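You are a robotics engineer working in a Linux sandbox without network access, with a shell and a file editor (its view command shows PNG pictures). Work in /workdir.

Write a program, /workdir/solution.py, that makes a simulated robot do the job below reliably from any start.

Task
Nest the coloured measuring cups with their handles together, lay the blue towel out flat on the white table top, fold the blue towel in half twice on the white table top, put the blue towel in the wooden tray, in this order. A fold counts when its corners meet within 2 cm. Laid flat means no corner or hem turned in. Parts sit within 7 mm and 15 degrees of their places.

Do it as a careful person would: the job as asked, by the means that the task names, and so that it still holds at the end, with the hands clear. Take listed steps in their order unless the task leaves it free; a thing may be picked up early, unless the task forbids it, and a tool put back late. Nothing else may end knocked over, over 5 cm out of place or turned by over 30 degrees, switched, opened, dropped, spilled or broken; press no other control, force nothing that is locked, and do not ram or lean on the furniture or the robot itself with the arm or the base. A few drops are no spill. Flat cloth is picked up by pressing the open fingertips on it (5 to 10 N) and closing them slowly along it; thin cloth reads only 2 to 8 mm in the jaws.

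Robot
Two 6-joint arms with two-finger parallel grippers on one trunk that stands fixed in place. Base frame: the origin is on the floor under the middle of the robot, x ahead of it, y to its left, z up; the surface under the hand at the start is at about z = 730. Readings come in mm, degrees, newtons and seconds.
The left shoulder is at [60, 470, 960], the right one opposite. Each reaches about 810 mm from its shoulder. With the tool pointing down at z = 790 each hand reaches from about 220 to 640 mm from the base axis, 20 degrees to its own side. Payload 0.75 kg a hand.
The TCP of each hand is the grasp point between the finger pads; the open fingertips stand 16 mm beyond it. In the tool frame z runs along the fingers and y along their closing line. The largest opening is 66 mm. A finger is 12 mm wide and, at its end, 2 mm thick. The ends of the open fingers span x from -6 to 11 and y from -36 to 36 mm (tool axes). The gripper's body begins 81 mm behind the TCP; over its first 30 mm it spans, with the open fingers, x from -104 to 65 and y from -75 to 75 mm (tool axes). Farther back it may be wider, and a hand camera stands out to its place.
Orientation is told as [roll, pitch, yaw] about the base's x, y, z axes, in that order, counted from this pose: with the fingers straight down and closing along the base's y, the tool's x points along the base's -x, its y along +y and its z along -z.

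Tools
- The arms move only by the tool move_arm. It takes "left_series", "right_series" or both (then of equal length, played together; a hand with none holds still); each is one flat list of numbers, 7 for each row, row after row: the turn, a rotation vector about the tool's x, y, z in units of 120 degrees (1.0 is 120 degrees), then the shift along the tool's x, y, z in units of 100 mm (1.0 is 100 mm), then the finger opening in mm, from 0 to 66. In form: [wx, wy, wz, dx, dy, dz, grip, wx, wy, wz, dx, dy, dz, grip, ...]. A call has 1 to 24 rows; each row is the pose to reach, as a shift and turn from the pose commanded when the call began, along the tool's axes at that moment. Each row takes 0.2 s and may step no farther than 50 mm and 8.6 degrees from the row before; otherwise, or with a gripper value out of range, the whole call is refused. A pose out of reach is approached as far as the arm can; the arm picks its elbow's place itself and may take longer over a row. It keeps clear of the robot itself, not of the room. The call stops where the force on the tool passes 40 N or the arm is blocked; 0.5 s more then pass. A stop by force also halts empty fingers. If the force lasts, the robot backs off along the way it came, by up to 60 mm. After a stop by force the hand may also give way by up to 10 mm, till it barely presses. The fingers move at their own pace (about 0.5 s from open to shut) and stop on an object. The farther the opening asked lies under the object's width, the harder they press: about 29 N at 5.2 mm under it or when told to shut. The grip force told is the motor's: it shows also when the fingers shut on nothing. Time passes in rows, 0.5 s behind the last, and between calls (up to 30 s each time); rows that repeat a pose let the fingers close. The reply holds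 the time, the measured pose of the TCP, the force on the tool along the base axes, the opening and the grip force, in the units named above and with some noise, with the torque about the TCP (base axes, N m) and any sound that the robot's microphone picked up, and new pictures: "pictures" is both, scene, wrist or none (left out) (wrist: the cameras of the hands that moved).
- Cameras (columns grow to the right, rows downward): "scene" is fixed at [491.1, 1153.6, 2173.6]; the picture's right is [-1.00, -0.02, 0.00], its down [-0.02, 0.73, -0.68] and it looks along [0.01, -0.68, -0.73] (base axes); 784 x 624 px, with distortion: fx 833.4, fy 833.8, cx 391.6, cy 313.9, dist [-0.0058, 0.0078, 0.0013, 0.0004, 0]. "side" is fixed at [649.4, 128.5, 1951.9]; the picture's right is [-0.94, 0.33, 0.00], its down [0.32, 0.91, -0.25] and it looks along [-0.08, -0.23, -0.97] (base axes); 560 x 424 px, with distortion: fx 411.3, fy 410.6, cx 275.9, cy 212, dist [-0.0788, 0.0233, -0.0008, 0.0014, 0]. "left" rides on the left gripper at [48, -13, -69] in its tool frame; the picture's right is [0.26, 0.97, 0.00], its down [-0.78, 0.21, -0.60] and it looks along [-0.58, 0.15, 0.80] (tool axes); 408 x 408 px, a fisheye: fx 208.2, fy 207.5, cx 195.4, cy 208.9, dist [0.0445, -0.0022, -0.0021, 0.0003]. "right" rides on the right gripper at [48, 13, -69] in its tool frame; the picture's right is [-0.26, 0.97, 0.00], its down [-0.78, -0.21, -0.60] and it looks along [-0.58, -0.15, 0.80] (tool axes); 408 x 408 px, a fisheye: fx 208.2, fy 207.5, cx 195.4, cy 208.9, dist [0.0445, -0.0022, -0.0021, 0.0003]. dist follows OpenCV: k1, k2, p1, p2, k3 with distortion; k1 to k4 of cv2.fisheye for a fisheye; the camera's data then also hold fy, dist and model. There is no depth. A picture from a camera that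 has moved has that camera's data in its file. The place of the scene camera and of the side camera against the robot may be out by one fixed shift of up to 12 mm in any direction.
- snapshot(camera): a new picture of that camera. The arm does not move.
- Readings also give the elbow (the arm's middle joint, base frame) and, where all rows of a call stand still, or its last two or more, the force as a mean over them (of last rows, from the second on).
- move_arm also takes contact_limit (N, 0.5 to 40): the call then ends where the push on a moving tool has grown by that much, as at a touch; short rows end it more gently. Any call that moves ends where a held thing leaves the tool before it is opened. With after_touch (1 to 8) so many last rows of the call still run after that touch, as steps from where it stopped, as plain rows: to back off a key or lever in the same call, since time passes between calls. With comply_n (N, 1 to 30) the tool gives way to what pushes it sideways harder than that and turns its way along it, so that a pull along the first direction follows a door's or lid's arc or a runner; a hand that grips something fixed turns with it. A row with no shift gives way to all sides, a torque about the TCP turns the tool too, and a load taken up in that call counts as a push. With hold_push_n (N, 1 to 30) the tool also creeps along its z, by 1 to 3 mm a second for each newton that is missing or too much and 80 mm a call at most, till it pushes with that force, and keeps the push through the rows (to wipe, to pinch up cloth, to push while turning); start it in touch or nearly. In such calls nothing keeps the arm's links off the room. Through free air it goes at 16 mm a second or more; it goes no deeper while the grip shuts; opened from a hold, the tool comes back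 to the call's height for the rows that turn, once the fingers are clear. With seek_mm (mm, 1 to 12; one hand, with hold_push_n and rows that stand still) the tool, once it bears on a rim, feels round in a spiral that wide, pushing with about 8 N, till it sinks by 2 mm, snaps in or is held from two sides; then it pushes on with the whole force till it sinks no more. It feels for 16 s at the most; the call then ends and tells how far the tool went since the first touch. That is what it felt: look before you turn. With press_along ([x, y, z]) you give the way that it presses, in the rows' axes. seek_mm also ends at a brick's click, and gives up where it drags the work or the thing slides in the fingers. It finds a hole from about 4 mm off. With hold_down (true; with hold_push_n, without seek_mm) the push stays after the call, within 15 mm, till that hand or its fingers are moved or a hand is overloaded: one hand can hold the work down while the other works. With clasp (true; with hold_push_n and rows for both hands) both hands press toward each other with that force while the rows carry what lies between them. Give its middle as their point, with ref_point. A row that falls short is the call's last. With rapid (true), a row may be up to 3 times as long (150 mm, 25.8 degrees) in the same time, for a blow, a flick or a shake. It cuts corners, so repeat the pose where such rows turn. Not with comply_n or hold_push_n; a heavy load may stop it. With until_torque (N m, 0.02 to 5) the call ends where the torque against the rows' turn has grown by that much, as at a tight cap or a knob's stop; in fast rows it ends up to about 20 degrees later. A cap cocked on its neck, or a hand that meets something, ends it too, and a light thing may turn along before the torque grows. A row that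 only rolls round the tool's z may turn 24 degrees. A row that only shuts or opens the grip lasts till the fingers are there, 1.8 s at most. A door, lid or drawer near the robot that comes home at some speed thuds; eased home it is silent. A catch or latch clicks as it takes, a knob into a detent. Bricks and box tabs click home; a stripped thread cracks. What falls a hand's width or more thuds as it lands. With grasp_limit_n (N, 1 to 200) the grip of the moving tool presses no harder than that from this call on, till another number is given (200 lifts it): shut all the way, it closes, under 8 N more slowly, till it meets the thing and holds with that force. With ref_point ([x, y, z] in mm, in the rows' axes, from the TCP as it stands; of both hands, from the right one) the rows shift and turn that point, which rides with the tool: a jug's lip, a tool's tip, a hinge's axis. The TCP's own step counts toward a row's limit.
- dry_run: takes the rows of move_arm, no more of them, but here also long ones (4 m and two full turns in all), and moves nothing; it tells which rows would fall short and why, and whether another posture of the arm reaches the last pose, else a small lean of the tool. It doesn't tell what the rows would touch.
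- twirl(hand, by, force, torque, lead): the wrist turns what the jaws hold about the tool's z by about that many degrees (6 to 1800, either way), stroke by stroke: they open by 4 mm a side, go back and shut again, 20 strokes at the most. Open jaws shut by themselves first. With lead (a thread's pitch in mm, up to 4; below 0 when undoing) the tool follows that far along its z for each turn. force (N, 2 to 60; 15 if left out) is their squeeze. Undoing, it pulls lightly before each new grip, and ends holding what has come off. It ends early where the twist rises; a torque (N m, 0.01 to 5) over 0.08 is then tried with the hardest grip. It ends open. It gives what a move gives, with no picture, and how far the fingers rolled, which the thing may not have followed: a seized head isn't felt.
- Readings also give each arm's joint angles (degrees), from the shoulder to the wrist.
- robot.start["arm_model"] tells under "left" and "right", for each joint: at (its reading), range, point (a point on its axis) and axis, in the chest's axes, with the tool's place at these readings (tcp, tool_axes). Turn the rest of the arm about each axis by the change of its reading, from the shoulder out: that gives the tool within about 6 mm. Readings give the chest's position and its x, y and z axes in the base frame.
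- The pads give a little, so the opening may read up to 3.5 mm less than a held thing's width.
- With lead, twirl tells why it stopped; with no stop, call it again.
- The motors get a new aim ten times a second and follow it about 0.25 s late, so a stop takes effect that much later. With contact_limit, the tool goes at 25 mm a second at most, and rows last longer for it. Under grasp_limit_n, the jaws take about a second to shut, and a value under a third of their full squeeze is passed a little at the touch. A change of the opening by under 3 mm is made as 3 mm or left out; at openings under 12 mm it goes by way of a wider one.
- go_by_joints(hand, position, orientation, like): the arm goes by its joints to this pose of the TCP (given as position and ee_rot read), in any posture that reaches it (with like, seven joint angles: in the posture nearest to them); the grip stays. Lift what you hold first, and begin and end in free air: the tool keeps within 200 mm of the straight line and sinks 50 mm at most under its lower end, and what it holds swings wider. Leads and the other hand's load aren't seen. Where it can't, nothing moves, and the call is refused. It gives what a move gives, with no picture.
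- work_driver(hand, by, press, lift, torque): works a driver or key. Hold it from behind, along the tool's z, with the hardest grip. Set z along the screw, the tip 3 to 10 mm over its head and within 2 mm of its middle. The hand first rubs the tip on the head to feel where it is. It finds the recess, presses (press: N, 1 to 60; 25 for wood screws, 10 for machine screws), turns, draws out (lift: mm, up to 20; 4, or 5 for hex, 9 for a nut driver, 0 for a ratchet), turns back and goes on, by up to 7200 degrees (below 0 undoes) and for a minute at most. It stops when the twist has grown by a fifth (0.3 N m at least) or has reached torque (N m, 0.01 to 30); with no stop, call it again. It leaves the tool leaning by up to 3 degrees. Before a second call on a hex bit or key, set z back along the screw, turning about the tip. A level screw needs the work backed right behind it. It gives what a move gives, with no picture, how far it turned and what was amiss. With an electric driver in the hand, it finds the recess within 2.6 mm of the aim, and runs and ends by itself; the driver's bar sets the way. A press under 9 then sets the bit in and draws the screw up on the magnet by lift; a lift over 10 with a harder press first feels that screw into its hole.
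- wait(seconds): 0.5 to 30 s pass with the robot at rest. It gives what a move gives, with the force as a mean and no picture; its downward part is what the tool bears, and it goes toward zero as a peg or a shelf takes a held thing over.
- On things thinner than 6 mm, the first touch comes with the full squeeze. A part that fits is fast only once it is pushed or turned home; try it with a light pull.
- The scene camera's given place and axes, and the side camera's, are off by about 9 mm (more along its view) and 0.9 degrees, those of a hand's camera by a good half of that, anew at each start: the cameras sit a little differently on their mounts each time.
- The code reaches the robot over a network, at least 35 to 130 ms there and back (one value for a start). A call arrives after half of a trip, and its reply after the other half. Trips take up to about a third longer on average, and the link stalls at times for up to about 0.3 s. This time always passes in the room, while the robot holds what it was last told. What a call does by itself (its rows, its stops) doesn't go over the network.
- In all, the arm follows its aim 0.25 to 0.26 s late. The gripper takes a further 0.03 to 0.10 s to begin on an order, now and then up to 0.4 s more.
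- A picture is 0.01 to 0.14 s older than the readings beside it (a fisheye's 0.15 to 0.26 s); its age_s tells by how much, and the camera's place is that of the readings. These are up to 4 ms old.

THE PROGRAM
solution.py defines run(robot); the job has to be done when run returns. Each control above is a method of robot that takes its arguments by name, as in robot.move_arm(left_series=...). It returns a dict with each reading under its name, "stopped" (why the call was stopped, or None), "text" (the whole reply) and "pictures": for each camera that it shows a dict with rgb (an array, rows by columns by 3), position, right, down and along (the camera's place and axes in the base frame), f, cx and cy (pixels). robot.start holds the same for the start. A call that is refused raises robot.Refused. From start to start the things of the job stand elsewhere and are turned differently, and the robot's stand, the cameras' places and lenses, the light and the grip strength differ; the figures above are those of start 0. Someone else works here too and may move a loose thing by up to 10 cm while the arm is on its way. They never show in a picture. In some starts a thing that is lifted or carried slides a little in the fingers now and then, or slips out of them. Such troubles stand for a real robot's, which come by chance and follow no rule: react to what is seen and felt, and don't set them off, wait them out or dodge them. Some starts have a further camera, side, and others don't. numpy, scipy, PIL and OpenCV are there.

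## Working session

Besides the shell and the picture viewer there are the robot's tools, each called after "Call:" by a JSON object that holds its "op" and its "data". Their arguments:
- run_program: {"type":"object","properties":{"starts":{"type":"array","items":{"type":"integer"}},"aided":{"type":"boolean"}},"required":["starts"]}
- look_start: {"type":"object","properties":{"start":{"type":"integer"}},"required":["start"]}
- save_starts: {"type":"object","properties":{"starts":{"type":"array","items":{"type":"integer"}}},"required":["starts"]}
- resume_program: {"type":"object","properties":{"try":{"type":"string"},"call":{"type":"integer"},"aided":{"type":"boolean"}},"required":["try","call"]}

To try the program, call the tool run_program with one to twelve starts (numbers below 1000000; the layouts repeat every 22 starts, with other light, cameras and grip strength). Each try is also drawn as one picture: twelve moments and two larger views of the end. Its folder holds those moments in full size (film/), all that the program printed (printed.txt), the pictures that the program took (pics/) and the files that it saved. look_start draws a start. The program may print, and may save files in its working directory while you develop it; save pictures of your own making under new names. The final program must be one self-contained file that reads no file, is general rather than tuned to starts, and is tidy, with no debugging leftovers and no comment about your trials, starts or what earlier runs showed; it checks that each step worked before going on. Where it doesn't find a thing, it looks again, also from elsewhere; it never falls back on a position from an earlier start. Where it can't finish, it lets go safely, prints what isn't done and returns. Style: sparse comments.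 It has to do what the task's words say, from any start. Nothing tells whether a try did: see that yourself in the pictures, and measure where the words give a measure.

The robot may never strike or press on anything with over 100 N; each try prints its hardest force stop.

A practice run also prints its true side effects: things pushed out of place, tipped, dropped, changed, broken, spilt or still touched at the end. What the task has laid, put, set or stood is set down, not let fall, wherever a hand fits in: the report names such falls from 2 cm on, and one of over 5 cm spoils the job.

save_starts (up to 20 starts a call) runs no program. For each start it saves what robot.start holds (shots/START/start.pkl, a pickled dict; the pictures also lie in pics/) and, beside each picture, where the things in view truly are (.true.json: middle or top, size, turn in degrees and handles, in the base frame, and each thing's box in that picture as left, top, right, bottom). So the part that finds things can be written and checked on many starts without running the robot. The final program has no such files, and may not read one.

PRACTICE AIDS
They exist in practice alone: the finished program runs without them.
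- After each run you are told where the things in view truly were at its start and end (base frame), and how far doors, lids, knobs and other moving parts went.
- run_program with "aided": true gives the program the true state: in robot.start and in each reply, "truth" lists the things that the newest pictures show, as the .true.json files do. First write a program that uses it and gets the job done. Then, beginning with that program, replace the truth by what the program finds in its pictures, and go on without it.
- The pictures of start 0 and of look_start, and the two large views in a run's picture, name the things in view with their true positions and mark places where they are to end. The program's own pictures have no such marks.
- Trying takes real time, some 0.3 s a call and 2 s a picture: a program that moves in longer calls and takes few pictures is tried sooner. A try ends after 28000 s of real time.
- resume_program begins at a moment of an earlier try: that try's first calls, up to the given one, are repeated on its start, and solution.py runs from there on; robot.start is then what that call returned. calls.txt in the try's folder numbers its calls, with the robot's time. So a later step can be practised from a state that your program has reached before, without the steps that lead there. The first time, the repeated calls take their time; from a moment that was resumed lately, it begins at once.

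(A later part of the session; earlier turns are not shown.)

```bash
cd /workdir; cat src/p3_sight.py src/p4_cups.py
```

```text
# ---------------------------------------------------------------- seeing the cups

# name, radius, height, hue range, least saturation; largest first
CUP_KINDS = [("red", 59.85, 46.6, -12, 9, 0.40), ("orange", 44.9, 45.9, 10, 31, 0.62),
             ("yellow", 41.2, 45.4, 35, 60, 0.40), ("green", 35.1, 44.6, 95, 160, 0.25),
             ("teal", 30.5, 44.0, 165, 201, 0.30), ("pink", 26.05, 42.9, 305, 347, 0.22),
             ("purple", 19.45, 42.4, 235, 290, 0.28)]
HANDLE = 50.0
WALL = 2.0
CELL = 2.0
GRID = np.stack(np.meshgrid(np.arange(100, 920, CELL), np.arange(-420, 440, CELL), [TABLE]), -1)[:, :, 0]


def peak(scores, near=None, within=None):
    if near is not None:
        scores = np.where(norm((GRID - near)[..., :2]) < within, scores, -1)
    best = np.unravel_index(scores.argmax(), scores.shape)
    return GRID[best], float(scores[best])


def balance(view):
    """Adds the picture's colours relative to the white table top."""
    height, width = view.rgb.shape[:2]
    uv = np.stack(np.meshgrid(np.arange(4, width, 4), np.arange(4, height, 4)), -1).reshape(-1, 2)
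    x, y, _ = view.on_plane(uv, TABLE).T
    colours = view.rgb[uv[:, 1], uv[:, 0]].astype(float)
    bright = colours.max(1)
    pale = (colours.min(1) > 0.55 * bright) & (bright < 250) & (colours[:, 2] < 1.15 * colours[:, 0])
    on_table = pale & (x > 270) & (x < 800) & (y > -400) & (y < 240)
    pick = on_table if on_table.sum() > 60 else pale
    pick &= bright > 0.6 * np.percentile(bright[pick], 80)
    view.white = np.median(colours[pick], 0).astype(np.float32)
    view.image = cv2.GaussianBlur(view.rgb.astype(np.float32), (0, 0), 0.6) / view.white
    view.hue, view.saturation, view.value = cv2.split(cv2.cvtColor(view.image, cv2.COLOR_RGB2HSV))
    view.dark = (view.value < 0.36) & (view.saturation * view.value < 0.09)
    return view


class Cup:
    """One measuring cup; its frame sits in the middle of its foot, with x along the handle."""

    def __init__(self, name, radius, height, hue_from, hue_to, saturation):
        self.name, self.radius, self.height = name, radius, height
        self.colour = hue_from, hue_to, saturation
        self.pose = None
        self.nested = False
        self.foot = TABLE

    def mask(self, view, vivid=False):
        """Pixels of the cup's colour; vivid leaves out what could be wood or floor tiles."""
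        low, high, saturation = self.colour
        mask = ((view.hue - low) % 360 < high - low) & (view.saturation > min(saturation, 0.33)) & ~view.dark
        if vivid and saturation > 0.5:
            mask &= (view.saturation > saturation) & (view.value > 0.5)
        return np.float32(mask)

    def scores(self, view):
        """For each place on GRID, how well the cup's colour fills a disc of its size at rim and foot level."""
        mask = np.float32(binary_fill_holes(self.mask(view, vivid=True)))
        hull = sample(mask, view.project(GRID + UP * (self.foot - TABLE + self.height)))
        if not self.nested:
            hull *= sample(mask, view.project(GRID))
        span = CELL * np.arange(-(self.radius + 12) // CELL, (self.radius + 12) // CELL + 2)
        r = np.hypot(*np.meshgrid(span, span))
        disc, ring = r < self.radius - 1, (r > self.radius + 3) & (r < self.radius + 12)
        return cv2.filter2D(hull, -1, np.float32(disc / disc.sum() - ring / ring.sum()), borderType=cv2.BORDER_CONSTANT)

    def handle_yaw(self, view, place):
        """The bearing of the handle, and how clearly it shows."""
        yaws = np.arange(0, 360, 2)
        along = np.array([heading(a) for a in yaws])[:, None, None]
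        across = np.cross(UP, along)
        reach = np.arange(self.radius + 8, self.radius + HANDLE - 3, 3)[None, :, None, None]
        mask = self.mask(view)

        def cover(offsets):
            points = place + UP * self.height + along * reach + across * np.array(offsets)[:, None]
            return sample(mask, view.project(points.reshape(len(yaws), -1, 3))).mean(1)

        score = cover([-6, -3, 0, 3, 6]) - cover([-18, -14, 14, 18])
        score = (score + np.roll(score, 1) + np.roll(score, -1)) / 3
        return float(yaws[score.argmax()]), float(score.max())

    def outline(self, eye):
        """Points of the silhouette as seen from eye, their tangents and their outward directions."""
        radius, height = self.radius, self.height
        radial = np.array([heading(a) for a in np.arange(3, 360, 6)])
        near = radial @ eye > radius
        if self.nested:
            radial, near = radial[~near], near[~near]
        points = [np.where(near[:, None], radial * (radius - 0.3) + UP * 0.3, radial * radius + UP * height)]
        tangents = [np.cross(UP, radial)]
        outward = [radial + np.where(near[:, None], -UP, UP) * 0.7]
        if not self.nested and norm(eye[:2]) > radius + 3:
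            for side in (-1, 1):
                r = heading(bearing(eye) + side * math.degrees(math.acos(radius / norm(eye[:2]))))
                points.append(r * radius + UP * np.linspace(5, height - 5, 7)[:, None])
                tangents.append(np.tile(UP, (7, 1)))
                outward.append(np.tile(r, (7, 1)))
        x = np.linspace(4, HANDLE - 9, 8)
        half = 7.1 + 3.9 * x / HANDLE
        rim = np.vstack([np.c_[x, half], np.c_[x, -half], np.c_[[HANDLE] * 3, [-3, 0, 3]]])
        rim = np.c_[rim + [radius, 0], np.full(len(rim), height)]
        out = np.array([[0, 1, 0]] * 8 + [[0, -1, 0]] * 8 + [[1, 0, 0]] * 3, float)
        rim[:, 2] -= 2.5 * (((eye - rim) * out).sum(1) > 0)
        return np.vstack(points + [rim]), np.vstack(tangents + [np.cross(UP, out)]), np.vstack(outward + [out])

    def edges(self, view, seen, reach):
        """Silhouette points, with the pixels and normals of the colour edges found within reach of them.

        seen is the cup's pose in the camera's frame.
        """
        points, tangents, outward = self.outline(inv(seen)[:3, 3])
        uv = view.pixels(carry(seen, points))
        along = view.pixels(carry(seen, points + tangents / 2)) - uv
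        normals = unit(along[:, ::-1] * [1, -1])
        normals *= np.sign((normals * (view.pixels(carry(seen, points + outward / 2)) - uv)).sum(1))[:, None]
        offsets = np.arange(-reach - 3, reach + 3.01, 0.5)
        cut = sample(self.mask(view), uv[:, None] + normals[:, None] * offsets[:, None])
        steps = np.lib.stride_tricks.sliding_window_view(cut, 13, 1) @ (np.r_[np.ones(6), 0, -np.ones(6)] / 6)
        best = (steps - 0.3 * np.abs(offsets[6:-6]) / reach).argmax(1)
        found, offset = steps[np.arange(len(uv)), best] > 0.55, offsets[6:-6][best]
        for _ in range(2):
            line = uv[:, None] + normals[:, None] * (offset[:, None] + np.arange(-3, 3.01, 0.25))[..., None]
            colours = sample(view.image, line)
            colours -= 0.75 * colours.mean(2, keepdims=True)
            inside, outside = colours[:, :3].mean(1, keepdims=True), colours[:, -3:].mean(1, keepdims=True)
            share = ((colours - outside) * (inside - outside)).sum(2) / (((inside - outside) ** 2).sum(2) + 1e-9)
            offset = offset + (share.clip(0, 1).mean(1) - 0.5) * 6.25
        found &= sample(np.float32(~view.dark), line[:, -4:]).min(1) > 0.5
        return points[found], (uv + normals * offset[:, None])[found], normals[found]

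    def fit(self, view, guess, spread, reaches=(10, 5, 2.5, 2.5)):
        """Refines a pose; spread is the doubt about its six freedoms. Also tells how many edge points agree."""
        base, x = inv(view.pose) @ guess, np.zeros(6)
        for reach in reaches:
            edges = self.edges(view, base @ nudge(x), reach)
            if len(edges[0]) < 12:
                return guess, 0
            x = robust_fit(lambda x: misfit(view, base @ nudge(x), edges) + view.arm.blur, x, spread, max(0.5, reach / 4))
        return guess @ nudge(x), int((np.abs(misfit(view, base @ nudge(x), edges)) < 1.2).sum())

    def footprint(self, T=None):
        """Points that cover the cup as seen from above, with the radius around each."""
        along = np.r_[0, self.radius + np.array([12, 26, 40])]
        return carry(self.pose if T is None else T, np.c_[along, 0 * along, 0 * along]), np.array([self.radius, 11, 12, 12])

    def locate(self, view, anywhere=False):
        """Updates the cup's pose from a picture; tells whether it was there to be seen."""
        scores = self.scores(view)
        place, score = peak(scores) if anywhere else peak(scores, self.pose[:3, 3], 130)
        if score < 0.45:
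            return False
        place = at(place, self.foot)
        yaw, clear = self.handle_yaw(view, place)
        if clear < 0.45:
            if self.pose is None or norm((place - self.pose[:3, 3])[:2]) > 8:
                return False
            yaw = yaw_of(self.pose)
        T, agree = self.fit(view, standing(*place[:2], yaw, self.foot), [20, 20, 1, 0.15, 0.15, 5])
        if agree >= (20 if self.nested else 35):
            self.pose = T
        return self.pose is T


def misfit(view, seen, edges):
    points, pixels, normals = edges
    return ((view.pixels(carry(seen, points)) - pixels) * normals).sum(1)


def robust_fit(residuals, x, spread, noise, rounds=4, mean=0.0):
    """Gauss-Newton fit that discounts outliers, with a Gaussian prior of the given spread about mean."""
    prior = 1 / np.asarray(spread, float) ** 2
    for _ in range(rounds):
        r = residuals(x)
        J = np.stack([(residuals(x + 0.01 * step) - r) / 0.01 for step in np.eye(len(x))], 1)
        weights = 1 / (noise**2 + r**2)
        x = x - np.linalg.solve(J.T @ (J * weights[:, None]) + np.diag(prior), J.T @ (weights * r) + prior * (x - mean))
    return x


def standing(x, y, yaw, foot=TABLE):
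    return pose((x, y, foot), turn(UP * yaw))


def yaw_of(T):
    return bearing(T[:3, 0])


def blue_of(view):
    return (view.hue > 200) & (view.hue < 235) & (view.saturation > 0.25) & ~view.dark


def bare_table(views):
    """The cells of GRID that most views show as bare white top."""
    bare = seen = 0
    for view in views:
        uv = view.project(GRID)
        cloth = cv2.dilate(sample(np.uint8(blue_of(view)), uv), np.ones((13, 13)))
        bare = bare + sample(np.float32((view.saturation < 0.2) & ~view.dark), uv) * (cloth == 0)
        seen = seen + sample(np.float32(~view.dark), uv)
    return cv2.medianBlur(np.uint8(bare > 0.45 * seen + 0.3), 5)


def on_grid(image, points):
    cells = (np.asarray(points).reshape(1, -1, 3)[..., :2] - GRID[0, 0, :2]) / CELL
    return np.concatenate([sample(image, part)[0] for part in np.array_split(cells, 1 + cells.shape[1] // 30000, 1)])


# ---------------------------------------------------------------- calibration

ERROR_SPREAD = np.array([1.2, 0.5, 0.6, 3.5, 3.5, 3.5, 0.6, 0.6, 0.6, 0.4, 0.4, 0.4, 5, 5, 4, 0.4, 0.4, 0.01])
TIP_CORNERS = np.array([[8.5, -33.4, 13.8], [8.5, 33.4, 13.8]])


def seat_camera(arm, views):
    """Places the hand's camera by the open fingertips, which stay put while the background changes."""
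    grey = np.percentile([view.image.max(2) for view in views], 80, axis=0).astype(np.float32)
    offsets = np.stack(np.meshgrid(np.arange(-36, 36, 0.25), np.arange(-36, 36, 0.25)), -1)

    def expected(x):
        return views[0].pixels(carry(inv(arm.mount), TIP_CORNERS) - x)

    corners = []
    for uv, other in zip(expected(0), expected(0)[::-1]):
        patch = sample(grey, uv + offsets)
        finger = np.uint8(patch < np.mean(np.percentile(patch, [4, 60])))
        _, labels, stats, _ = cv2.connectedComponentsWithStats(finger)
        points = offsets[labels == 1 + stats[1:, cv2.CC_STAT_AREA].argmax()]
        outward = points @ unit([0.35 * np.sign(other[0] - uv[0]), -1])
        corners.append(uv + points[outward > outward.max() - 0.3].mean(0))
    x = robust_fit(lambda x: (expected(x) - corners).ravel(), np.zeros(3), [99] * 3, 5)
    if np.abs(expected(x) - corners).max() < 3 and norm(x) < 25:
        arm.mount = arm.mount @ pose(x)


def calibrate(rig, cups, views):
    """Finds the cups, and with them the errors of both arms. Returns the typical misfit in pixels."""
    own = [rig.arms.index(view.arm) for view in views]
    n = 2 * len(ERROR_SPREAD)

    def cameras(x):
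        return [view.arm.camera(view.q, x[:n].reshape(2, -1)[k]) for view, k in zip(views, own)]

    def adopt(x):
        for arm, errors in zip(rig.arms, x[:n].reshape(2, -1)):
            arm.errors = errors.copy()
        for view, camera in zip(views, cameras(x)):
            view.pose = camera

    # First from the cups' colour blobs.
    x = np.concatenate([arm.errors for arm in rig.arms])
    adopt(x)
    for noise, scatter in ((8.0, 70), (3.0, 25)):
        known, places, spots = [], [], []
        for cup in cups:
            maps = [cup.scores(view) for view in views]
            votes = sum(cv2.dilate((m - 0.4).clip(0), np.ones((scatter // 2,) * 2)) for m in maps)
            middle = peak(cv2.blur(votes, (9, 9)))[0]
            peaks = [peak(m, middle, 1.3 * scatter) for m in maps]
            found = [(k, place + UP * cup.height / 2) for k, (place, score) in enumerate(peaks) if score > 0.55]
            if len(found) >= 2:
                spots += [(k, len(known), views[k].project(place)) for k, place in found]
                places.append(np.median([place for _, place in found], 0))
                known.append(cup)
        if len(known) < 4:
            raise Trouble("too few cups in view to calibrate the arms")

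        def blobs(x):
            eyes = [inv(camera) for camera in cameras(x)]
            middles = np.c_[x[n:].reshape(-1, 2), np.array(places)[:, 2]]
            return np.concatenate([views[k].pixels(carry(eyes[k], middles[i])) - uv for k, i, uv in spots])

        x = np.r_[x[:n], np.array(places)[:, :2].ravel()]
        spread = np.r_[ERROR_SPREAD, ERROR_SPREAD, np.full(2 * len(known), 1e5)]
        x = robust_fit(blobs, robust_fit(blobs, x, spread, 2 * noise), spread, noise / 2)
        adopt(x)

    # Then from their outlines, allowing for each camera's blur and a little play in each view.
    places = x[n:].reshape(-1, 2)
    yaws = [max((cup.handle_yaw(view, at(xy, TABLE)) for view in views), key=lambda found: found[1])[0]
            for cup, xy in zip(known, places)]
    m = n + 3 * len(known)
    x = np.r_[x[:n], np.c_[places, yaws].ravel(), np.zeros(2 + 6 * len(views))]
    play = np.tile([0.5, 0.5, 0.5, 0.12, 0.12, 0.12], len(views))
    spread = np.r_[ERROR_SPREAD, ERROR_SPREAD, np.full(m - n, 1e5), 1, 1, play]

    def sights(x):
        poses = [standing(*place) for place in x[n:m].reshape(-1, 3)]
        eyes = [inv(camera @ nudge(play)) for camera, play in zip(cameras(x), x[m + 2:].reshape(-1, 6))]
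        return [(view, cup, eye @ T, x[m + k]) for view, eye, k in zip(views, eyes, own) for cup, T in zip(known, poses)]

    for reach in (7, 3.5, 2.5):
        edges = [cup.edges(view, seen, reach) for view, cup, seen, _ in sights(x)]

        def outlines(x):
            return np.concatenate([misfit(view, seen, found) + blur for (view, _, seen, blur), found in zip(sights(x), edges)])

        x = robust_fit(outlines, x, spread / 2, reach / 3, rounds=2)
    adopt(x)
    for arm, blur in zip(rig.arms, x[m:]):
        arm.blur = blur
    for cup, place in zip(known, x[n:m].reshape(-1, 3)):
        cup.pose = standing(*place)
    return float(np.median(np.abs(outlines(x))))


# ---------------------------------------------------------------- nesting the cups

PARK = {"left": ((300, 330, 1000), -30), "right": ((300, -330, 1000), 30)}
SURVEY = {"left": [((270, 290, 900), -35, 8), ((400, 260, 930), -60, 0), ((520, 240, 930), -140, -8),
                   ((420, 130, 960), 0, -12), ((460, 80, 905), 70, 0), ((340, 40, 920), 15, 18)],
          "right": [((270, -250, 930), 55, 15), ((450, -100, 925), 125, 0), ((470, 20, 935), 60, 25),
                    ((380, -40, 960), 50, -5), ((280, 10, 905), 0, 0), ((370, -10, 905), 150, 10)]}
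BITE = 10.0
PAD = 2.5
AJAR = 22.0
FLOOR = 4.0


def reach_for(arm, target):
    return arm.solve(target, arm.seed(target))


def go(rig, arm, target):
    q = arm.solve(target)
    if q is None or np.abs(q - arm.goal).max() > 60:
        q = reach_for(arm, target)
    if q is None:
        raise Trouble(f"the {arm.name} hand cannot reach {target[:3, 3].round()}")
    rig.travel({arm: q})


def park(rig, *arms):
    rig.travel({arm: reach_for(arm, hand_pose(*PARK[arm.name])) for arm in arms})


def strain(arm, T):
    """Distance from the shoulder to the wrist."""
    return norm(T[..., :3, 3] - 200 * T[..., :3, 2] - arm.shoulder)


class Pinch:
    """A way to hold a cup by its wall: where on the rim, with the cup on which side, and how much the hand leans."""

    def __init__(self, cup, azimuth, side, lean):
        self.lean = lean
        self.handle_hidden = abs(side * (azimuth - 180) + 70)
        wall = heading(azimuth) * (cup.radius - WALL / 2) + UP * (cup.height - BITE)
        self.hand = hand_pose(wall, azimuth + 90 * side, lean) @ pose((-PAD, 0, -TIP))
        self.outer_finger = heading(azimuth) * (cup.radius + 10)
        back, inward = -heading(azimuth + 90 * side), -heading(azimuth)
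        self.peek = back * 5 + inward * cup.radius / 2 + UP * 100
        self.aside = back * 15 + inward * (cup.radius + 42) + UP * 80

    def over(self, T):
        return T @ shifted(self.hand, self.peek)

    def beside(self, T):
        return T @ shifted(self.hand, self.aside)


class Nesting:
    def __init__(self, rig):
        self.rig = rig
        self.cups = [Cup(*kind) for kind in CUP_KINDS]
        self.bare = self.site = None
        self.pinches = {}
        for cup in self.cups:
            pinches = [Pinch(cup, azimuth, side, lean) for azimuth in range(60, 301, 15) for side in (-1, 1)
                       for lean in (0, 12, -12, 22, 30, 37, 43)]
            still = np.eye(4)
            self.pinches[cup] = pinches, np.array([[p.over(still), p.hand, p.beside(still), p.hand] for p in pinches])

    def survey(self):
        rig, views = self.rig, []
        for arm in rig.arms:
            rig.jump(arm, reach_for(arm, hand_pose(*PARK[arm.name])))
        for arm in rig.arms[::-1]:
            for place in SURVEY[arm.name]:
                go(rig, arm, hand_pose(*place))
                views.append(balance(rig.look(arm)))
            park(rig, arm)
            seat_camera(arm, views[-len(SURVEY[arm.name]):])
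        calibrate(rig, self.cups, views)
        self.bare = bare_table(views)
        for cup in self.cups:
            if cup.pose is not None:
                self.stamp(self.bare, cup, 1, 14)

    @staticmethod
    def stamp(image, cup, value, margin=0):
        for point, radius in zip(*cup.footprint()):
            cell = ((point - GRID[0, 0])[:2] / CELL).round().astype(int)
            cv2.circle(image, tuple(cell.tolist()), round((radius + margin) / CELL), value, -1)

    def room_around(self, points, without):
        """Distance of the points from all cups but the given ones, and from the place kept for the nest."""
        taken = [cup.footprint() for cup in self.cups if cup not in without and cup.pose is not None]
        if self.site is not None and self.cups[0] not in without:
            taken.append(self.cups[0].footprint(self.site))
        centres, radii = map(np.concatenate, zip(*taken))
        return (norm((np.asarray(points)[..., None, :] - centres)[..., :2]) - radii).min(-1)

    def plan(self, arm, cup, source, target, nesting):
        """The easiest pinch with which the arm can take the cup from source to target, and its cost."""
        pinches, stations = self.pinches[cup]
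        stations = np.concatenate([source @ stations[:, :2], target @ stations[:, 2:]], 1)
        strains = strain(arm, stations).max(1)
        fingers = np.array([pinch.outer_finger for pinch in pinches])
        room = self.room_around(carry(source, fingers), [cup])
        if not nesting:
            room = np.minimum(room, self.room_around(carry(target, fingers), [cup]))
        costs = np.array([(abs(pinch.lean) + 0.07 * pinch.handle_hidden) * (1 if nesting else 0.3) for pinch in pinches])
        costs += 0.2 * (strains - 555).clip(0) + (25 - room).clip(0) + 0.002 * strains
        for k in [k for k in costs.argsort() if strains[k] < 587 and room[k] > 10][:25]:
            qs = [reach_for(arm, T) for T in stations[k]]
            if all(q is not None and arm.room(q) > 2 and q[4] > 12 for q in qs):
                return costs[k], arm, pinches[k]
        return math.inf, arm, None

    def best_plan(self, cup, source, target, nesting):
        return min((self.plan(arm, cup, source, target, nesting) for arm in self.rig.arms), key=lambda plan: plan[0])

    def seat(self, cup):
        """Where the cup belongs in the next larger one."""
        outer = self.cups[self.cups.index(cup) - 1]
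        twist = wrap(yaw_of(self.cups[0].pose) - yaw_of(outer.pose))
        return outer.pose @ pose(UP * FLOOR, turn(UP * twist))

    def way_station(self, cup, goal, nesting):
        """A free place for the cup from which it is easy to take on to goal, and the cost of going by it."""
        free = cv2.distanceTransform(self.bare, cv2.DIST_L2, 5) * CELL
        spots = GRID[::7, ::7][free[::7, ::7] > cup.radius + 10]
        spots = spots[self.room_around(spots, [cup]) > cup.radius + 12]
        reaches = np.array([norm((spots - arm.shoulder)[:, :2]) for arm in self.rig.arms])
        far = norm((cup.pose[:3, 3] - self.rig.left.shoulder)[:2]) > 700
        order = reaches[0].clip(500) + far * reaches[1].clip(620) + 0.05 * norm(spots - cup.pose[:3, 3])
        best = math.inf, None
        for count, spot in enumerate(spots[order.argsort()[:60]]):
            for yaw in range(0, 360, 45):
                T = standing(*spot[:2], yaw)
                points, radii = cup.footprint(T)
                if (self.room_around(points, [cup]) - radii).min() > 12 and on_grid(free, points).min() > 6:
                    cost = self.best_plan(cup, cup.pose, T, False)[0]
                    if cost < best[0]:
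                        cost += self.best_plan(cup, T, goal, nesting)[0]
                        best = (cost, T) if cost < best[0] else best
            if best[0] < 12 + count:
                break
        return best

    def choose_site(self):
        """A place for the nest by the table's left edge, out of the towel's way. Returns the cups standing there."""
        red, left = self.cups[0], self.rig.left
        free = cv2.distanceTransform(self.bare, cv2.DIST_L2, 5) * CELL
        spots = GRID[::5, ::5][free[::5, ::5] > red.radius + 12]
        spots = spots[np.abs(norm((spots - left.shoulder)[:, :2]) - 400) < 125]
        options = []
        for spot in spots[spots[:, 1] > spots[:, 1].max() - 70]:
            for yaw in range(0, 181, 30):
                points, radii = red.footprint(standing(*spot[:2], yaw))
                others = [cup for cup in self.cups[1:] if cup.pose is not None]
                blocking = [cup for cup in others if (norm((points[:, None] - cup.footprint()[0])[..., :2])
                                                      - radii[:, None] - cup.footprint()[1]).min() < 12]
                options.append((45 * len(blocking) - spot[1], standing(*spot[:2], yaw), blocking))
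        for _, site, blocking in sorted(options, key=lambda option: option[0]):
            parked = [(cup, cup.pose) for cup in blocking]
            for cup in blocking:
                cup.pose = None
            cost = self.plan(left, red, red.pose, site, False)[0]
            for cup, T in parked:
                cup.pose = T
            if cost < math.inf:
                self.site = site
                return blocking
        return []

    def see(self, arm):
        return balance(self.rig.look(arm))

    def pick(self, arm, cup, pinch):
        """Takes the cup by its wall and lifts it."""
        rig = self.rig
        arm.grip = AJAR
        grasp = cup.pose @ pinch.hand
        rig.move(arm, shifted(grasp, UP * 45), shifted(grasp, UP * 25))
        rig.lower(arm, grasp, [14, -0.5], step=7)
        rig.fingers([arm], 0, 7)
        rig.move(arm, shifted(grasp, UP * 15), shifted(grasp, UP * 75), step=20)

    def in_hand(self, arm, cup, view, held):
        T, agree = cup.fit(view, arm.tool() @ held, [2, 2, 2, 2, 2, 4], (16, 8, 4, 2.5, 2.5))
        d = inv(arm.tool()) @ T
        print('  held', agree, d[:3, 3] - held[:3, 3], turn_of(d[:3, :3] @ held[:3, :3].T), arm.width)
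        if agree < 12:
            raise Trouble(f"the {cup.name} cup is not in the hand")
        return inv(arm.tool()) @ T

    def put(self, arm, cup, pinch, target=None):
        """Sets the held cup down at target, or into the next larger cup."""
        rig, nest = self.rig, target is None
        outer = self.cups[self.cups.index(cup) - 1]
        go(rig, arm, pinch.beside(self.seat(cup) if nest else target))
        view = self.see(arm)
        held = self.in_hand(arm, cup, view, inv(pinch.hand))
        if nest:
            before = outer.pose
            ok = self.cups[0].locate(view), outer.locate(view)
            print('  outer', ok, outer.pose[:3, 3] - before[:3, 3], round(yaw_of(outer.pose)))
            target = self.seat(cup)
        hand = target @ inv(held)
        if nest:
            rim = outer.height - FLOOR
            rig.move(arm, shifted(hand, UP * (rim + 30)), shifted(hand, UP * (rim + 18)), step=20)
            rig.lower(arm, hand, [rim + 8, rim + 5, rim + 2, rim - 10])
            print('  in', arm.tool()[:3, 3] - hand[:3, 3] - UP * (rim - 10), arm.force)
            rig.move(arm, shifted(arm.wanted(), UP * (BITE - 2 - rim + 10)), step=6)
            print('  down', arm.tool()[:3, 3] - hand[:3, 3] - UP * (BITE - 2), arm.force)
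        else:
            rig.move(arm, shifted(hand, UP * 70), shifted(hand, UP * 20), step=20)
            rig.lower(arm, hand, [8, 0.5])
        rig.fingers([arm], 14)
        cup.pose, cup.nested, cup.foot = target, nest, outer.foot + FLOOR if nest else TABLE
        rig.move(arm, shifted(arm.wanted(), UP * 25), step=10)
        arm.grip = OPEN
        rig.move(arm, pinch.over(target))
        ok = cup.locate(self.see(arm))
        print('  placed', ok, cup.pose[:3, 3] - target[:3, 3], round(wrap(yaw_of(cup.pose) - yaw_of(target)), 1))

    def transfer(self, cup, target=None):
        goal = self.seat(cup) if target is None else target
        _, arm, pinch = self.best_plan(cup, cup.pose, goal, target is None)
        others = [other for other in self.rig.arms if other is not arm]
        if gap(others[0].wanted(), hand_pose(*PARK[others[0].name]))[0] > 5:
            park(self.rig, *others)
        arm.grip = OPEN
        go(self.rig, arm, pinch.over(cup.pose))
        before = cup.pose
        ok = cup.locate(self.see(arm))
        print(cup.name, arm.name, pinch.lean, pinch.handle_hidden, ok, cup.pose[:3, 3] - before[:3, 3], 'to', goal[:2, 3])
        self.pick(arm, cup, pinch)
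        self.put(arm, cup, pinch, target)

    def nest(self):
        red = self.cups[0]
        for cup in self.choose_site():
            self.transfer(cup, self.way_station(cup, self.site, True)[1])
        self.transfer(red, self.site)
        self.site = None
        for cup in self.cups[1:]:
            direct = self.best_plan(cup, cup.pose, self.seat(cup), True)[0]
            if direct > 18:
                cost, station = self.way_station(cup, self.seat(cup), True)
                if cost < direct + 3:
                    self.transfer(cup, station)
            self.transfer(cup)
```

```bash
cd /workdir; cat src/p6_hands.py dev/devlib.py; cat build.py
```

```text
# ---------------------------------------------------------------- handling cloth

PINCH = 50.0
PRESS = 7.0


def fingertips(point, yaw, lean=0.0, toward=None):
    """The tool's pose that has the ends of its fingers at point."""
    return hand_pose(point + UP * 6 * abs(math.sin(math.radians(lean))), yaw, lean, toward) @ pose((-PAD, 0, -TIP))


def tip_of(T):
    return carry(T, (PAD, 0, TIP))


def outstretched(arm, point, yaw, lean=0.0):
    """A pose with the fingertips at point, leaning away from the shoulder as far as the reach demands."""
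    toward = bearing(point - arm.shoulder)
    while lean < 110 and strain(arm, fingertips(point, yaw, lean, toward)) > 562:
        lean += 2
    return fingertips(point, yaw, lean, toward)


def rub(rig, strokes, opening, push=PRESS):
    """Presses the fingertips on the table while they slide to the given poses and to the given opening."""
    starts = {arm: arm.wanted() for arm in strokes}
    travel = max(gap(starts[arm], T)[0] for arm, T in strokes.items())
    change = min(abs(arm.grip - opening) for arm in strokes)
    rows = int(change / 4.9) if change > 5 else max(1, math.ceil(travel / 8))
    aims, grips = {}, {}
    for arm, T in strokes.items():
        goals = [arm.goal]
        for s in np.arange(1, rows + 1) / rows:
            goals.append(arm.solve(blend(starts[arm], T, s), goals[-1]))
            if goals[-1] is None:
                raise Trouble(f"the {arm.name} hand cannot reach {T[:3, 3].round()}")
        arm.way = np.zeros(6)
        aims[arm] = arm.aims(goals[:1], push / 2) + arm.aims(goals[:1] * 2 + goals[1:], push)
        grips[arm] = np.r_[[arm.grip] * 2, np.linspace(arm.grip, opening, rows + 1)]
    rig.send(aims, grips, landed=True)


def alight(rig, poses, opening):
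    """Comes down from above until the fingertips just touch."""
    for arm in poses:
        arm.grip = opening
    rig.follow({arm: [shifted(T, UP * h) for h in (45, 28, 16, 11, 7, 4, 2)] for arm, T in poses.items()})


def rise(rig, arms, height=70.0):
    rig.follow({arm: [shifted(arm.wanted(), UP * h) for h in (8, 25, height)] for arm in arms})

import pickle, time, copy
np.set_printoptions(precision=1, suppress=True, linewidth=200)
class Rec:
    def __init__(s, robot):
        s.rig=None; s.base=0; s.robot=robot; s.start=robot.start; s.Refused=robot.Refused; s.log=[('start',{},robot.start)]; s.last=robot.start; s.t=robot.start.get('t',0)
    def __getattr__(s,name):
        f=getattr(s.robot,name)
        def g(**kw):
            t0=time.time(); r=f(**kw); r['wall']=time.time()-t0; r['arms']=copy.deepcopy([a.__dict__ for a in s.rig.arms]) if s.rig else None; s.log.append((name,kw,r)); s.last=r; s.t=r.get('t',s.t); r.get('stopped') and print('STOP',r['stopped'][:60]); return r
        return g
    def save(s): print('wall',round(sum(r.get('wall',0) for _,_,r in s.log[1:])),'pics',round(sum(r.get('wall',0) for n,_,r in s.log[1:] if n=='snapshot')),'sim',round(s.t-s.start['t'])); pickle.dump(s.log,open('log.pkl','wb'))
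def towel_truth(rec,cam='side'):
    r=rec.snapshot(camera=cam)
    for o in r.get('truth',[]) if isinstance(r.get('truth'),list) else r.get('truth',{}).get('things',[]):
        if 'towel' in o['name']: return o
def things(r):
    t=r.get('truth',[]); return t['things'] if isinstance(t,dict) else t
def true_cups(truth):
    out={}
    D=[120,90,82,70,61,52,39]
    for o in truth:
        if 'measure' in o['name']:
            i=int(np.argmin([abs(o['size'][1]-d) for d in D])); a=math.radians(o['yaw'])
            out[i]=np.array([o['centre'][0]-25*math.cos(a),o['centre'][1]-25*math.sin(a),o['yaw'],*o['foot_top_z'],o['tilt']])
    return out
def keep(obj,name='state.pkl'):
    rig=obj.rig; rb=rig.robot; rig.robot=None
    d=dict(arms=[a.__dict__ for a in rig.arms],cups=[{k:v for k,v in c.__dict__.items() if k not in('pinches','stations')} for c in obj.cups],bare=obj.bare)
    pickle.dump(d,open(name,'wb')); rig.robot=rb
def restore(rec,path):
    d=pickle.load(open(path,'rb'))
    rig=Rig.__new__(Rig); rig.robot=rec; rig.stopped=None; rig.arms=[]
    for a in d['arms']:
        arm=Arm.__new__(Arm); arm.__dict__.update(a); rig.arms.append(arm)
    rig.left,rig.right=rig.arms; rec.rig=rig
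    return rig,d
def gauge(run):
    d=pickle.load(open(f'/workdir/runs/{run}/survey.pkl','rb')); s=int(run.split('start')[1])%22
    import json,glob
    tr={}
    for f in glob.glob(f'/workdir/shots/{s}/pics/*.true.json'):
        t=json.load(open(f)); tr.update(true_cups(t['things'] if isinstance(t,dict) else t))
    ks=[k for k in tr if d['cups'][k]['pose'] is not None]
    A=np.array([tr[k][:2] for k in ks]); B=np.array([d['cups'][k]['pose'][:2,3] for k in ks])
    a,b=A-A.mean(0),B-B.mean(0); th=math.atan2((a[:,0]*b[:,1]-a[:,1]*b[:,0]).sum(),(a*b).sum())
    G=pose((0,0,0),turn(UP*math.degrees(th))); G[:2,3]=B.mean(0)-G[:2,:2]@A.mean(0)
    return G
def tw(rec,G,label='',cam='side'):
    o=towel_truth(rec,cam)
    if o is None: print(label,'towel not in view'); return None
    c=carry(G,o['own_corners']); print(label,'call',len(rec.log)-1+rec.base,c.round().astype(int).tolist(),'open',o['lies_open'],'top',o['top_z'],{k:v for k,v in o.items() if k not in('name','centre','corners','top_z','own_corners','lies_open','box')} or ''); return c
def keep_rig(rig,name='state.pkl',**extra):
    pickle.dump(dict(arms=[a.__dict__ for a in rig.arms],**extra),open(name,'wb'))

def pinch(rig,poses,opening=40,depth=2,rows=10):
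    for a in poses: a.grip=opening
    rig.follow({a:[shifted(T,UP*40),shifted(T,UP*12)] for a,T in poses.items()},step=20)
    rig.follow({a:[shifted(T,-UP*depth)] for a,T in poses.items()},step=4)
    for a,T in poses.items(): print(' pressed',a.name,a.tool()[:3,3]-T[:3,3],a.force)
    rig.fingers(list(poses),0,rows)
    for a,T in poses.items(): print(' shut',a.name,a.tool()[:3,3]-T[:3,3],a.force,a.width)
    rig.follow({a:[shifted(T,UP*30)] for a,T in poses.items()},step=8)
    for a,T in poses.items(): print(' lifted',a.name,a.force,a.width)
def tip_pose(xy,yaw,lean=0,toward=None): return hand_pose(at(xy,TABLE),yaw,lean,toward)@pose((-PAD,0,-TIP))
def pinch2(rig,poses,opening=40,push=7,rows=10,quiet=False):
    for a in poses: a.grip=opening
    rig.follow({a:[shifted(T,UP*40),shifted(T,UP*14)] for a,T in poses.items()},step=20)
    rig.follow({a:[shifted(T,UP*2)] for a,T in poses.items()},step=4)
    s=''.join(f' touch {a.name} {a.tool()[:3,3]-T[:3,3]} {a.force}' for a,T in poses.items())
    for a in poses: a.way=np.zeros(6)
    rig.send({a:[a.aims([a.goal],push*k/3)[0] for k in (1,2,3,3,3)] for a in poses})
    s+=''.join(f' pressed {a.tool()[:3,3]-T[:3,3]} {a.force}' for a,T in poses.items())
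    try: rig.fingers(list(poses),0,5)
    except Trouble as e: s+=' '+str(e)[14:50]
    s+=''.join(f' shut {a.tool()[:3,3]-T[:3,3]} {a.force} w {a.width} g {a.squeeze}' for a,T in poses.items())
    if not quiet: print(s)
    return all(a.width>0.7 for a in poses)

def resume(rec,run,call):
    """call: number in calls.txt of that run"""
    log=pickle.load(open(f'/workdir/runs/{run}/log.pkl','rb'))
    total=int(open(f'/workdir/runs/{run}/calls.txt').read().strip().split('\n')[-1].split()[0]); i=call-(total-(len(log)-1)); assert i>0
    rig=Rig.__new__(Rig); rig.robot=rec; rig.stopped=None; rig.arms=[]
    for a in log[i][2]['arms']:
        arm=Arm.__new__(Arm); arm.__dict__.update(a); rig.arms.append(arm)
    rig.left,rig.right=rig.arms; rec.rig=rig; rec.base=call
    if 'left_width' in log[i][2]: rig.note(log[i][2])
    return rig
def touch_pose(xy,yaw,lean=0):
    return hand_pose(at(xy,TABLE+6*abs(math.sin(math.radians(lean)))),yaw,lean)@pose((-PAD,0,-TIP))
def easy_pose(arm,xy,yaw,slack=0,leans=(0,10,-10,20,-20,30,-30,40,-40)):
    opts=[]
    for dy in range(-slack,slack+1,15):
        for flip in (0,180):
            for lean in leans:
                T=touch_pose(xy,yaw+dy+flip,lean); q=reach_for(arm,T)
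                if q is not None and arm.room(q)>3 and q[4]>12 and reach_for(arm,shifted(T,UP*60)) is not None:
                    opts.append((abs(lean)+0.5*abs(dy)+0.05*abs(q[5])+0.5*max(0,strain(arm,T)-540),T,(yaw+dy+flip,lean)))
    o=min(opts,key=lambda o:o[0]); print(' pose',arm.name,o[2]); return o[1]
def blueness(v):
    im=v.image; return (im[...,2]-im[...,0])/(im[...,2]+im[...,0]+0.1)
def wedge_at(v,xy,rad=12):
    s=np.arange(-80,81,1.0); P=np.stack(np.meshgrid(xy[0]+s,xy[1]+s,[TABLE+1]),-1)[:,:,0]
    m=np.uint8(sample(blueness(v),v.project(P))>0.075)
    m=np.float32(cv2.morphologyEx(m,cv2.MORPH_CLOSE,cv2.getStructuringElement(cv2.MORPH_ELLIPSE,(27,27))))
    k=np.arange(-40,41.); X,Y=np.meshgrid(k,k); r=np.hypot(X,Y); A=np.degrees(np.arctan2(Y,X)); best=(-9,)
    near=np.hypot(*np.meshgrid(s,s))<=rad
    for a in range(0,360,5):
        d=np.abs(wrap(A-a)); i=(d<45)&(r<40); o=(d>45)&(d<120)&(r<40)
        sc=np.where(near,cv2.filter2D(m,-1,np.float32(i/i.sum()-o/o.sum())),-9); j=np.unravel_index(sc.argmax(),sc.shape)
        if sc[j]>best[0]: best=(sc[j],P[j][:2],a)
    print(' wedge',round(best[0],2),best[1],best[2],'off truth',best[1]-xy[:2]); return best[1],best[2]
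def look_at(rig,arm,xy,height=130):
    az=bearing(at(xy,0)-arm.shoulder)
    for lean in (0,10,20,30,40):
        T=hand_pose(at(xy,TABLE+height)-heading(az)*(height*math.tan(math.radians(lean))*0.3-10),az,lean); q=reach_for(arm,T)
        if q is not None and strain(arm,T)<560: break
    arm.grip=OPEN; go(rig,arm,T); return balance(rig.look(arm))
def grab(rig,arm,xy,inset=34,opening=50):
    for attempt in range(3):
        p,a=wedge_at(look_at(rig,arm,xy),xy,12+15*attempt)
        T=easy_pose(arm,p+inset*heading(a)[:2],a,90)
        go(rig,arm,shifted(T,UP*60))
        if pinch2(rig,{arm:T},opening): return T
        rig.fingers([arm],40); rig.move(arm,shifted(T,UP*60)); rig.jump(arm,arm.goal); inset+=5
    raise Trouble('no grab')
def both(x,w,z,yc=-100,yl=-90,yr=90,lean=0,tl=None,tr=None): return hand_pose((x,yc+w/2,z),yl,lean,tl),hand_pose((x,yc-w/2,z),yr,lean,tr)
def run2(rig,seq,**k): rig.follow({rig.left:[s[0] for s in seq],rig.right:[s[1] for s in seq]},**k)
def overview(rig,x=430,yc=-100):
    rig.left.grip=rig.right.grip=OPEN
    run2(rig,[(hand_pose((x+10,yc+190,940),-45,12),hand_pose((x+20,yc-190,940),45,0,0))]); rig.note(rig.robot.wait(seconds=0.5))
    return [rig.robot.snapshot(camera=n) for n in ('left','right')]
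def drag(rig,arm,xy,to,yaw,push=5,opening=16,step=10):
    xy,to=np.array(xy,float),np.array(to,float)
    far=max((xy,to),key=lambda p:norm(p-arm.shoulder[:2]))
    T=easy_pose(arm,far,yaw,90); A=shifted(T,at(xy-far,0)); B=shifted(T,at(to-far,0))
    arm.grip=opening; go(rig,arm,shifted(A,UP*60)); rig.move(arm,shifted(A,UP*14),step=25); rig.move(arm,shifted(A,UP*2),step=4)
    n=math.ceil(norm(to-xy)/step); qs=[arm.goal]
    for s in np.arange(1,n+1)/n: qs.append(arm.solve(shifted(blend(A,B,s),UP*2),qs[-1]))
    arm.way=np.zeros(6)
    rig.send({arm:arm.aims([qs[0]]*2+qs[1:],push)}); print(' dragged',arm.tool()[:3,3]-B[:3,3],arm.force)
    rig.move(arm,shifted(B,UP*15),shifted(B,UP*70),step=25)
def sides(c): print('   sides',[round(norm(c[i]-c[(i+1)%4])) for i in range(4)],'diag',round(norm(c[0]-c[2])),round(norm(c[1]-c[3])))
def report(rig): print('   ',*[f'{a.name} {tip_of(a.tool())} err {a.tool()[:3,3]-a.wanted()[:3,3]} w {a.width} g {a.squeeze} f {a.force};' for a in rig.arms])
def hover(rig,poses,h=70):
    rig.travel({a:reach_for(a,shifted(T,UP*h)) for a,T in poses.items()})
def pair(rig,x,w,z,yc,yl=-45,yr=45): return outstretched(rig.left,np.array([x,yc+w/2,z]),yl),outstretched(rig.right,np.array([x,yc-w/2,z]),yr)
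def look2(rig,x=360,yc=-100):
    L,R=rig.arms; L.grip=R.grip=OPEN; run2(rig,[(hand_pose((x,yc+140,960),-45,8),hand_pose((x,yc-140,960),45,8))]); rig.note(rig.robot.wait(seconds=0.5))
    return [rig.robot.snapshot(camera=n) for n in ('left','right')]

def shots(rig,*names):
    rig.note(rig.robot.wait(seconds=0.5))
    for n in names: rig.robot.snapshot(camera=n)
def meets(c): print('   meet 0-3',(c[0]-c[3]).round(),'1-2',(c[1]-c[2]).round(),'0-1',(c[0]-c[1]).round(),'3-2',(c[3]-c[2]).round())

def bar_poses(rig,centre,beta,w,roll,leans,flips):
    """beta: bearing from the right hand to the left; roll>0: fingers point toward beta-90"""
    out={}
    for a,s,lean,flip in zip(rig.arms,(1,-1),leans,flips):
        p=np.array(centre,float)+s*w/2*heading(beta); T=fingertips(p,beta+90+s*90+flip,lean,beta+90+s*90)
        T=pose(p)@pose((0,0,0),turn(-roll*heading(beta)))@pose(-p)@T
        while p[2]>TABLE+5 and strain(a,T)>565: T=pose(p)@pose((0,0,0),turn(heading(bearing(p-a.shoulder)-90)))@pose(-p)@T
        out[a]=T
    return out
def bar_path(rig,seq,**k): rig.follow({a:[s[a] for s in seq] for a in rig.arms},**k)
def easy(a,T):
    p=tip_of(T)
    while p[2]>TABLE+5 and strain(a,T)>565: T=pose(p)@pose((0,0,0),turn(heading(bearing(p-a.shoulder)-90)))@pose(-p)@T
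    return T
def stroke(rig,arm,poses,grips,push):
    goals=[arm.goal]
    for T in poses: goals.append(arm.solve(T,goals[-1]))
    arm.way=np.zeros(6)
    rig.send({arm:arm.aims(goals[:1],push/2)+arm.aims(goals[:1]*2+goals[1:],push)},{arm:np.r_[[arm.grip]*3,grips]},landed=True)
def scoop_pose(pin,d,yaw,w,stack=4.5,top=20,lean=0):
    r=min(top,math.degrees(math.asin(min(1,stack/max(w,1))))); c,s=math.cos(math.radians(r)),math.sin(math.radians(r))
    p=pin-w*c*d+w/2*(c*d+s*UP)
    return pose(p,turn(r*heading(bearing(d)-90)))@pose((0,0,-TABLE))@fingertips(UP*TABLE,yaw,lean)
def spread4(c): return round(max(norm(a-b) for a in c for b in c))
import sys,glob
parts=sorted(glob.glob('/workdir/src/p*.py'))
if len(sys.argv)>1: parts=[p for p in parts if 'p9' not in p or '+' in sys.argv]
src=''.join(open(p).read() for p in parts)
if len(sys.argv)>1: src+=open('/workdir/dev/devlib.py').read()+open(sys.argv[1]).read()
open('/workdir/solution.py','w').write(src.rstrip()+'\n')
open('/workdir/dev/lib.py','w').write(''.join(open(p).read() for p in sorted(glob.glob('/workdir/src/p*.py'))))
```

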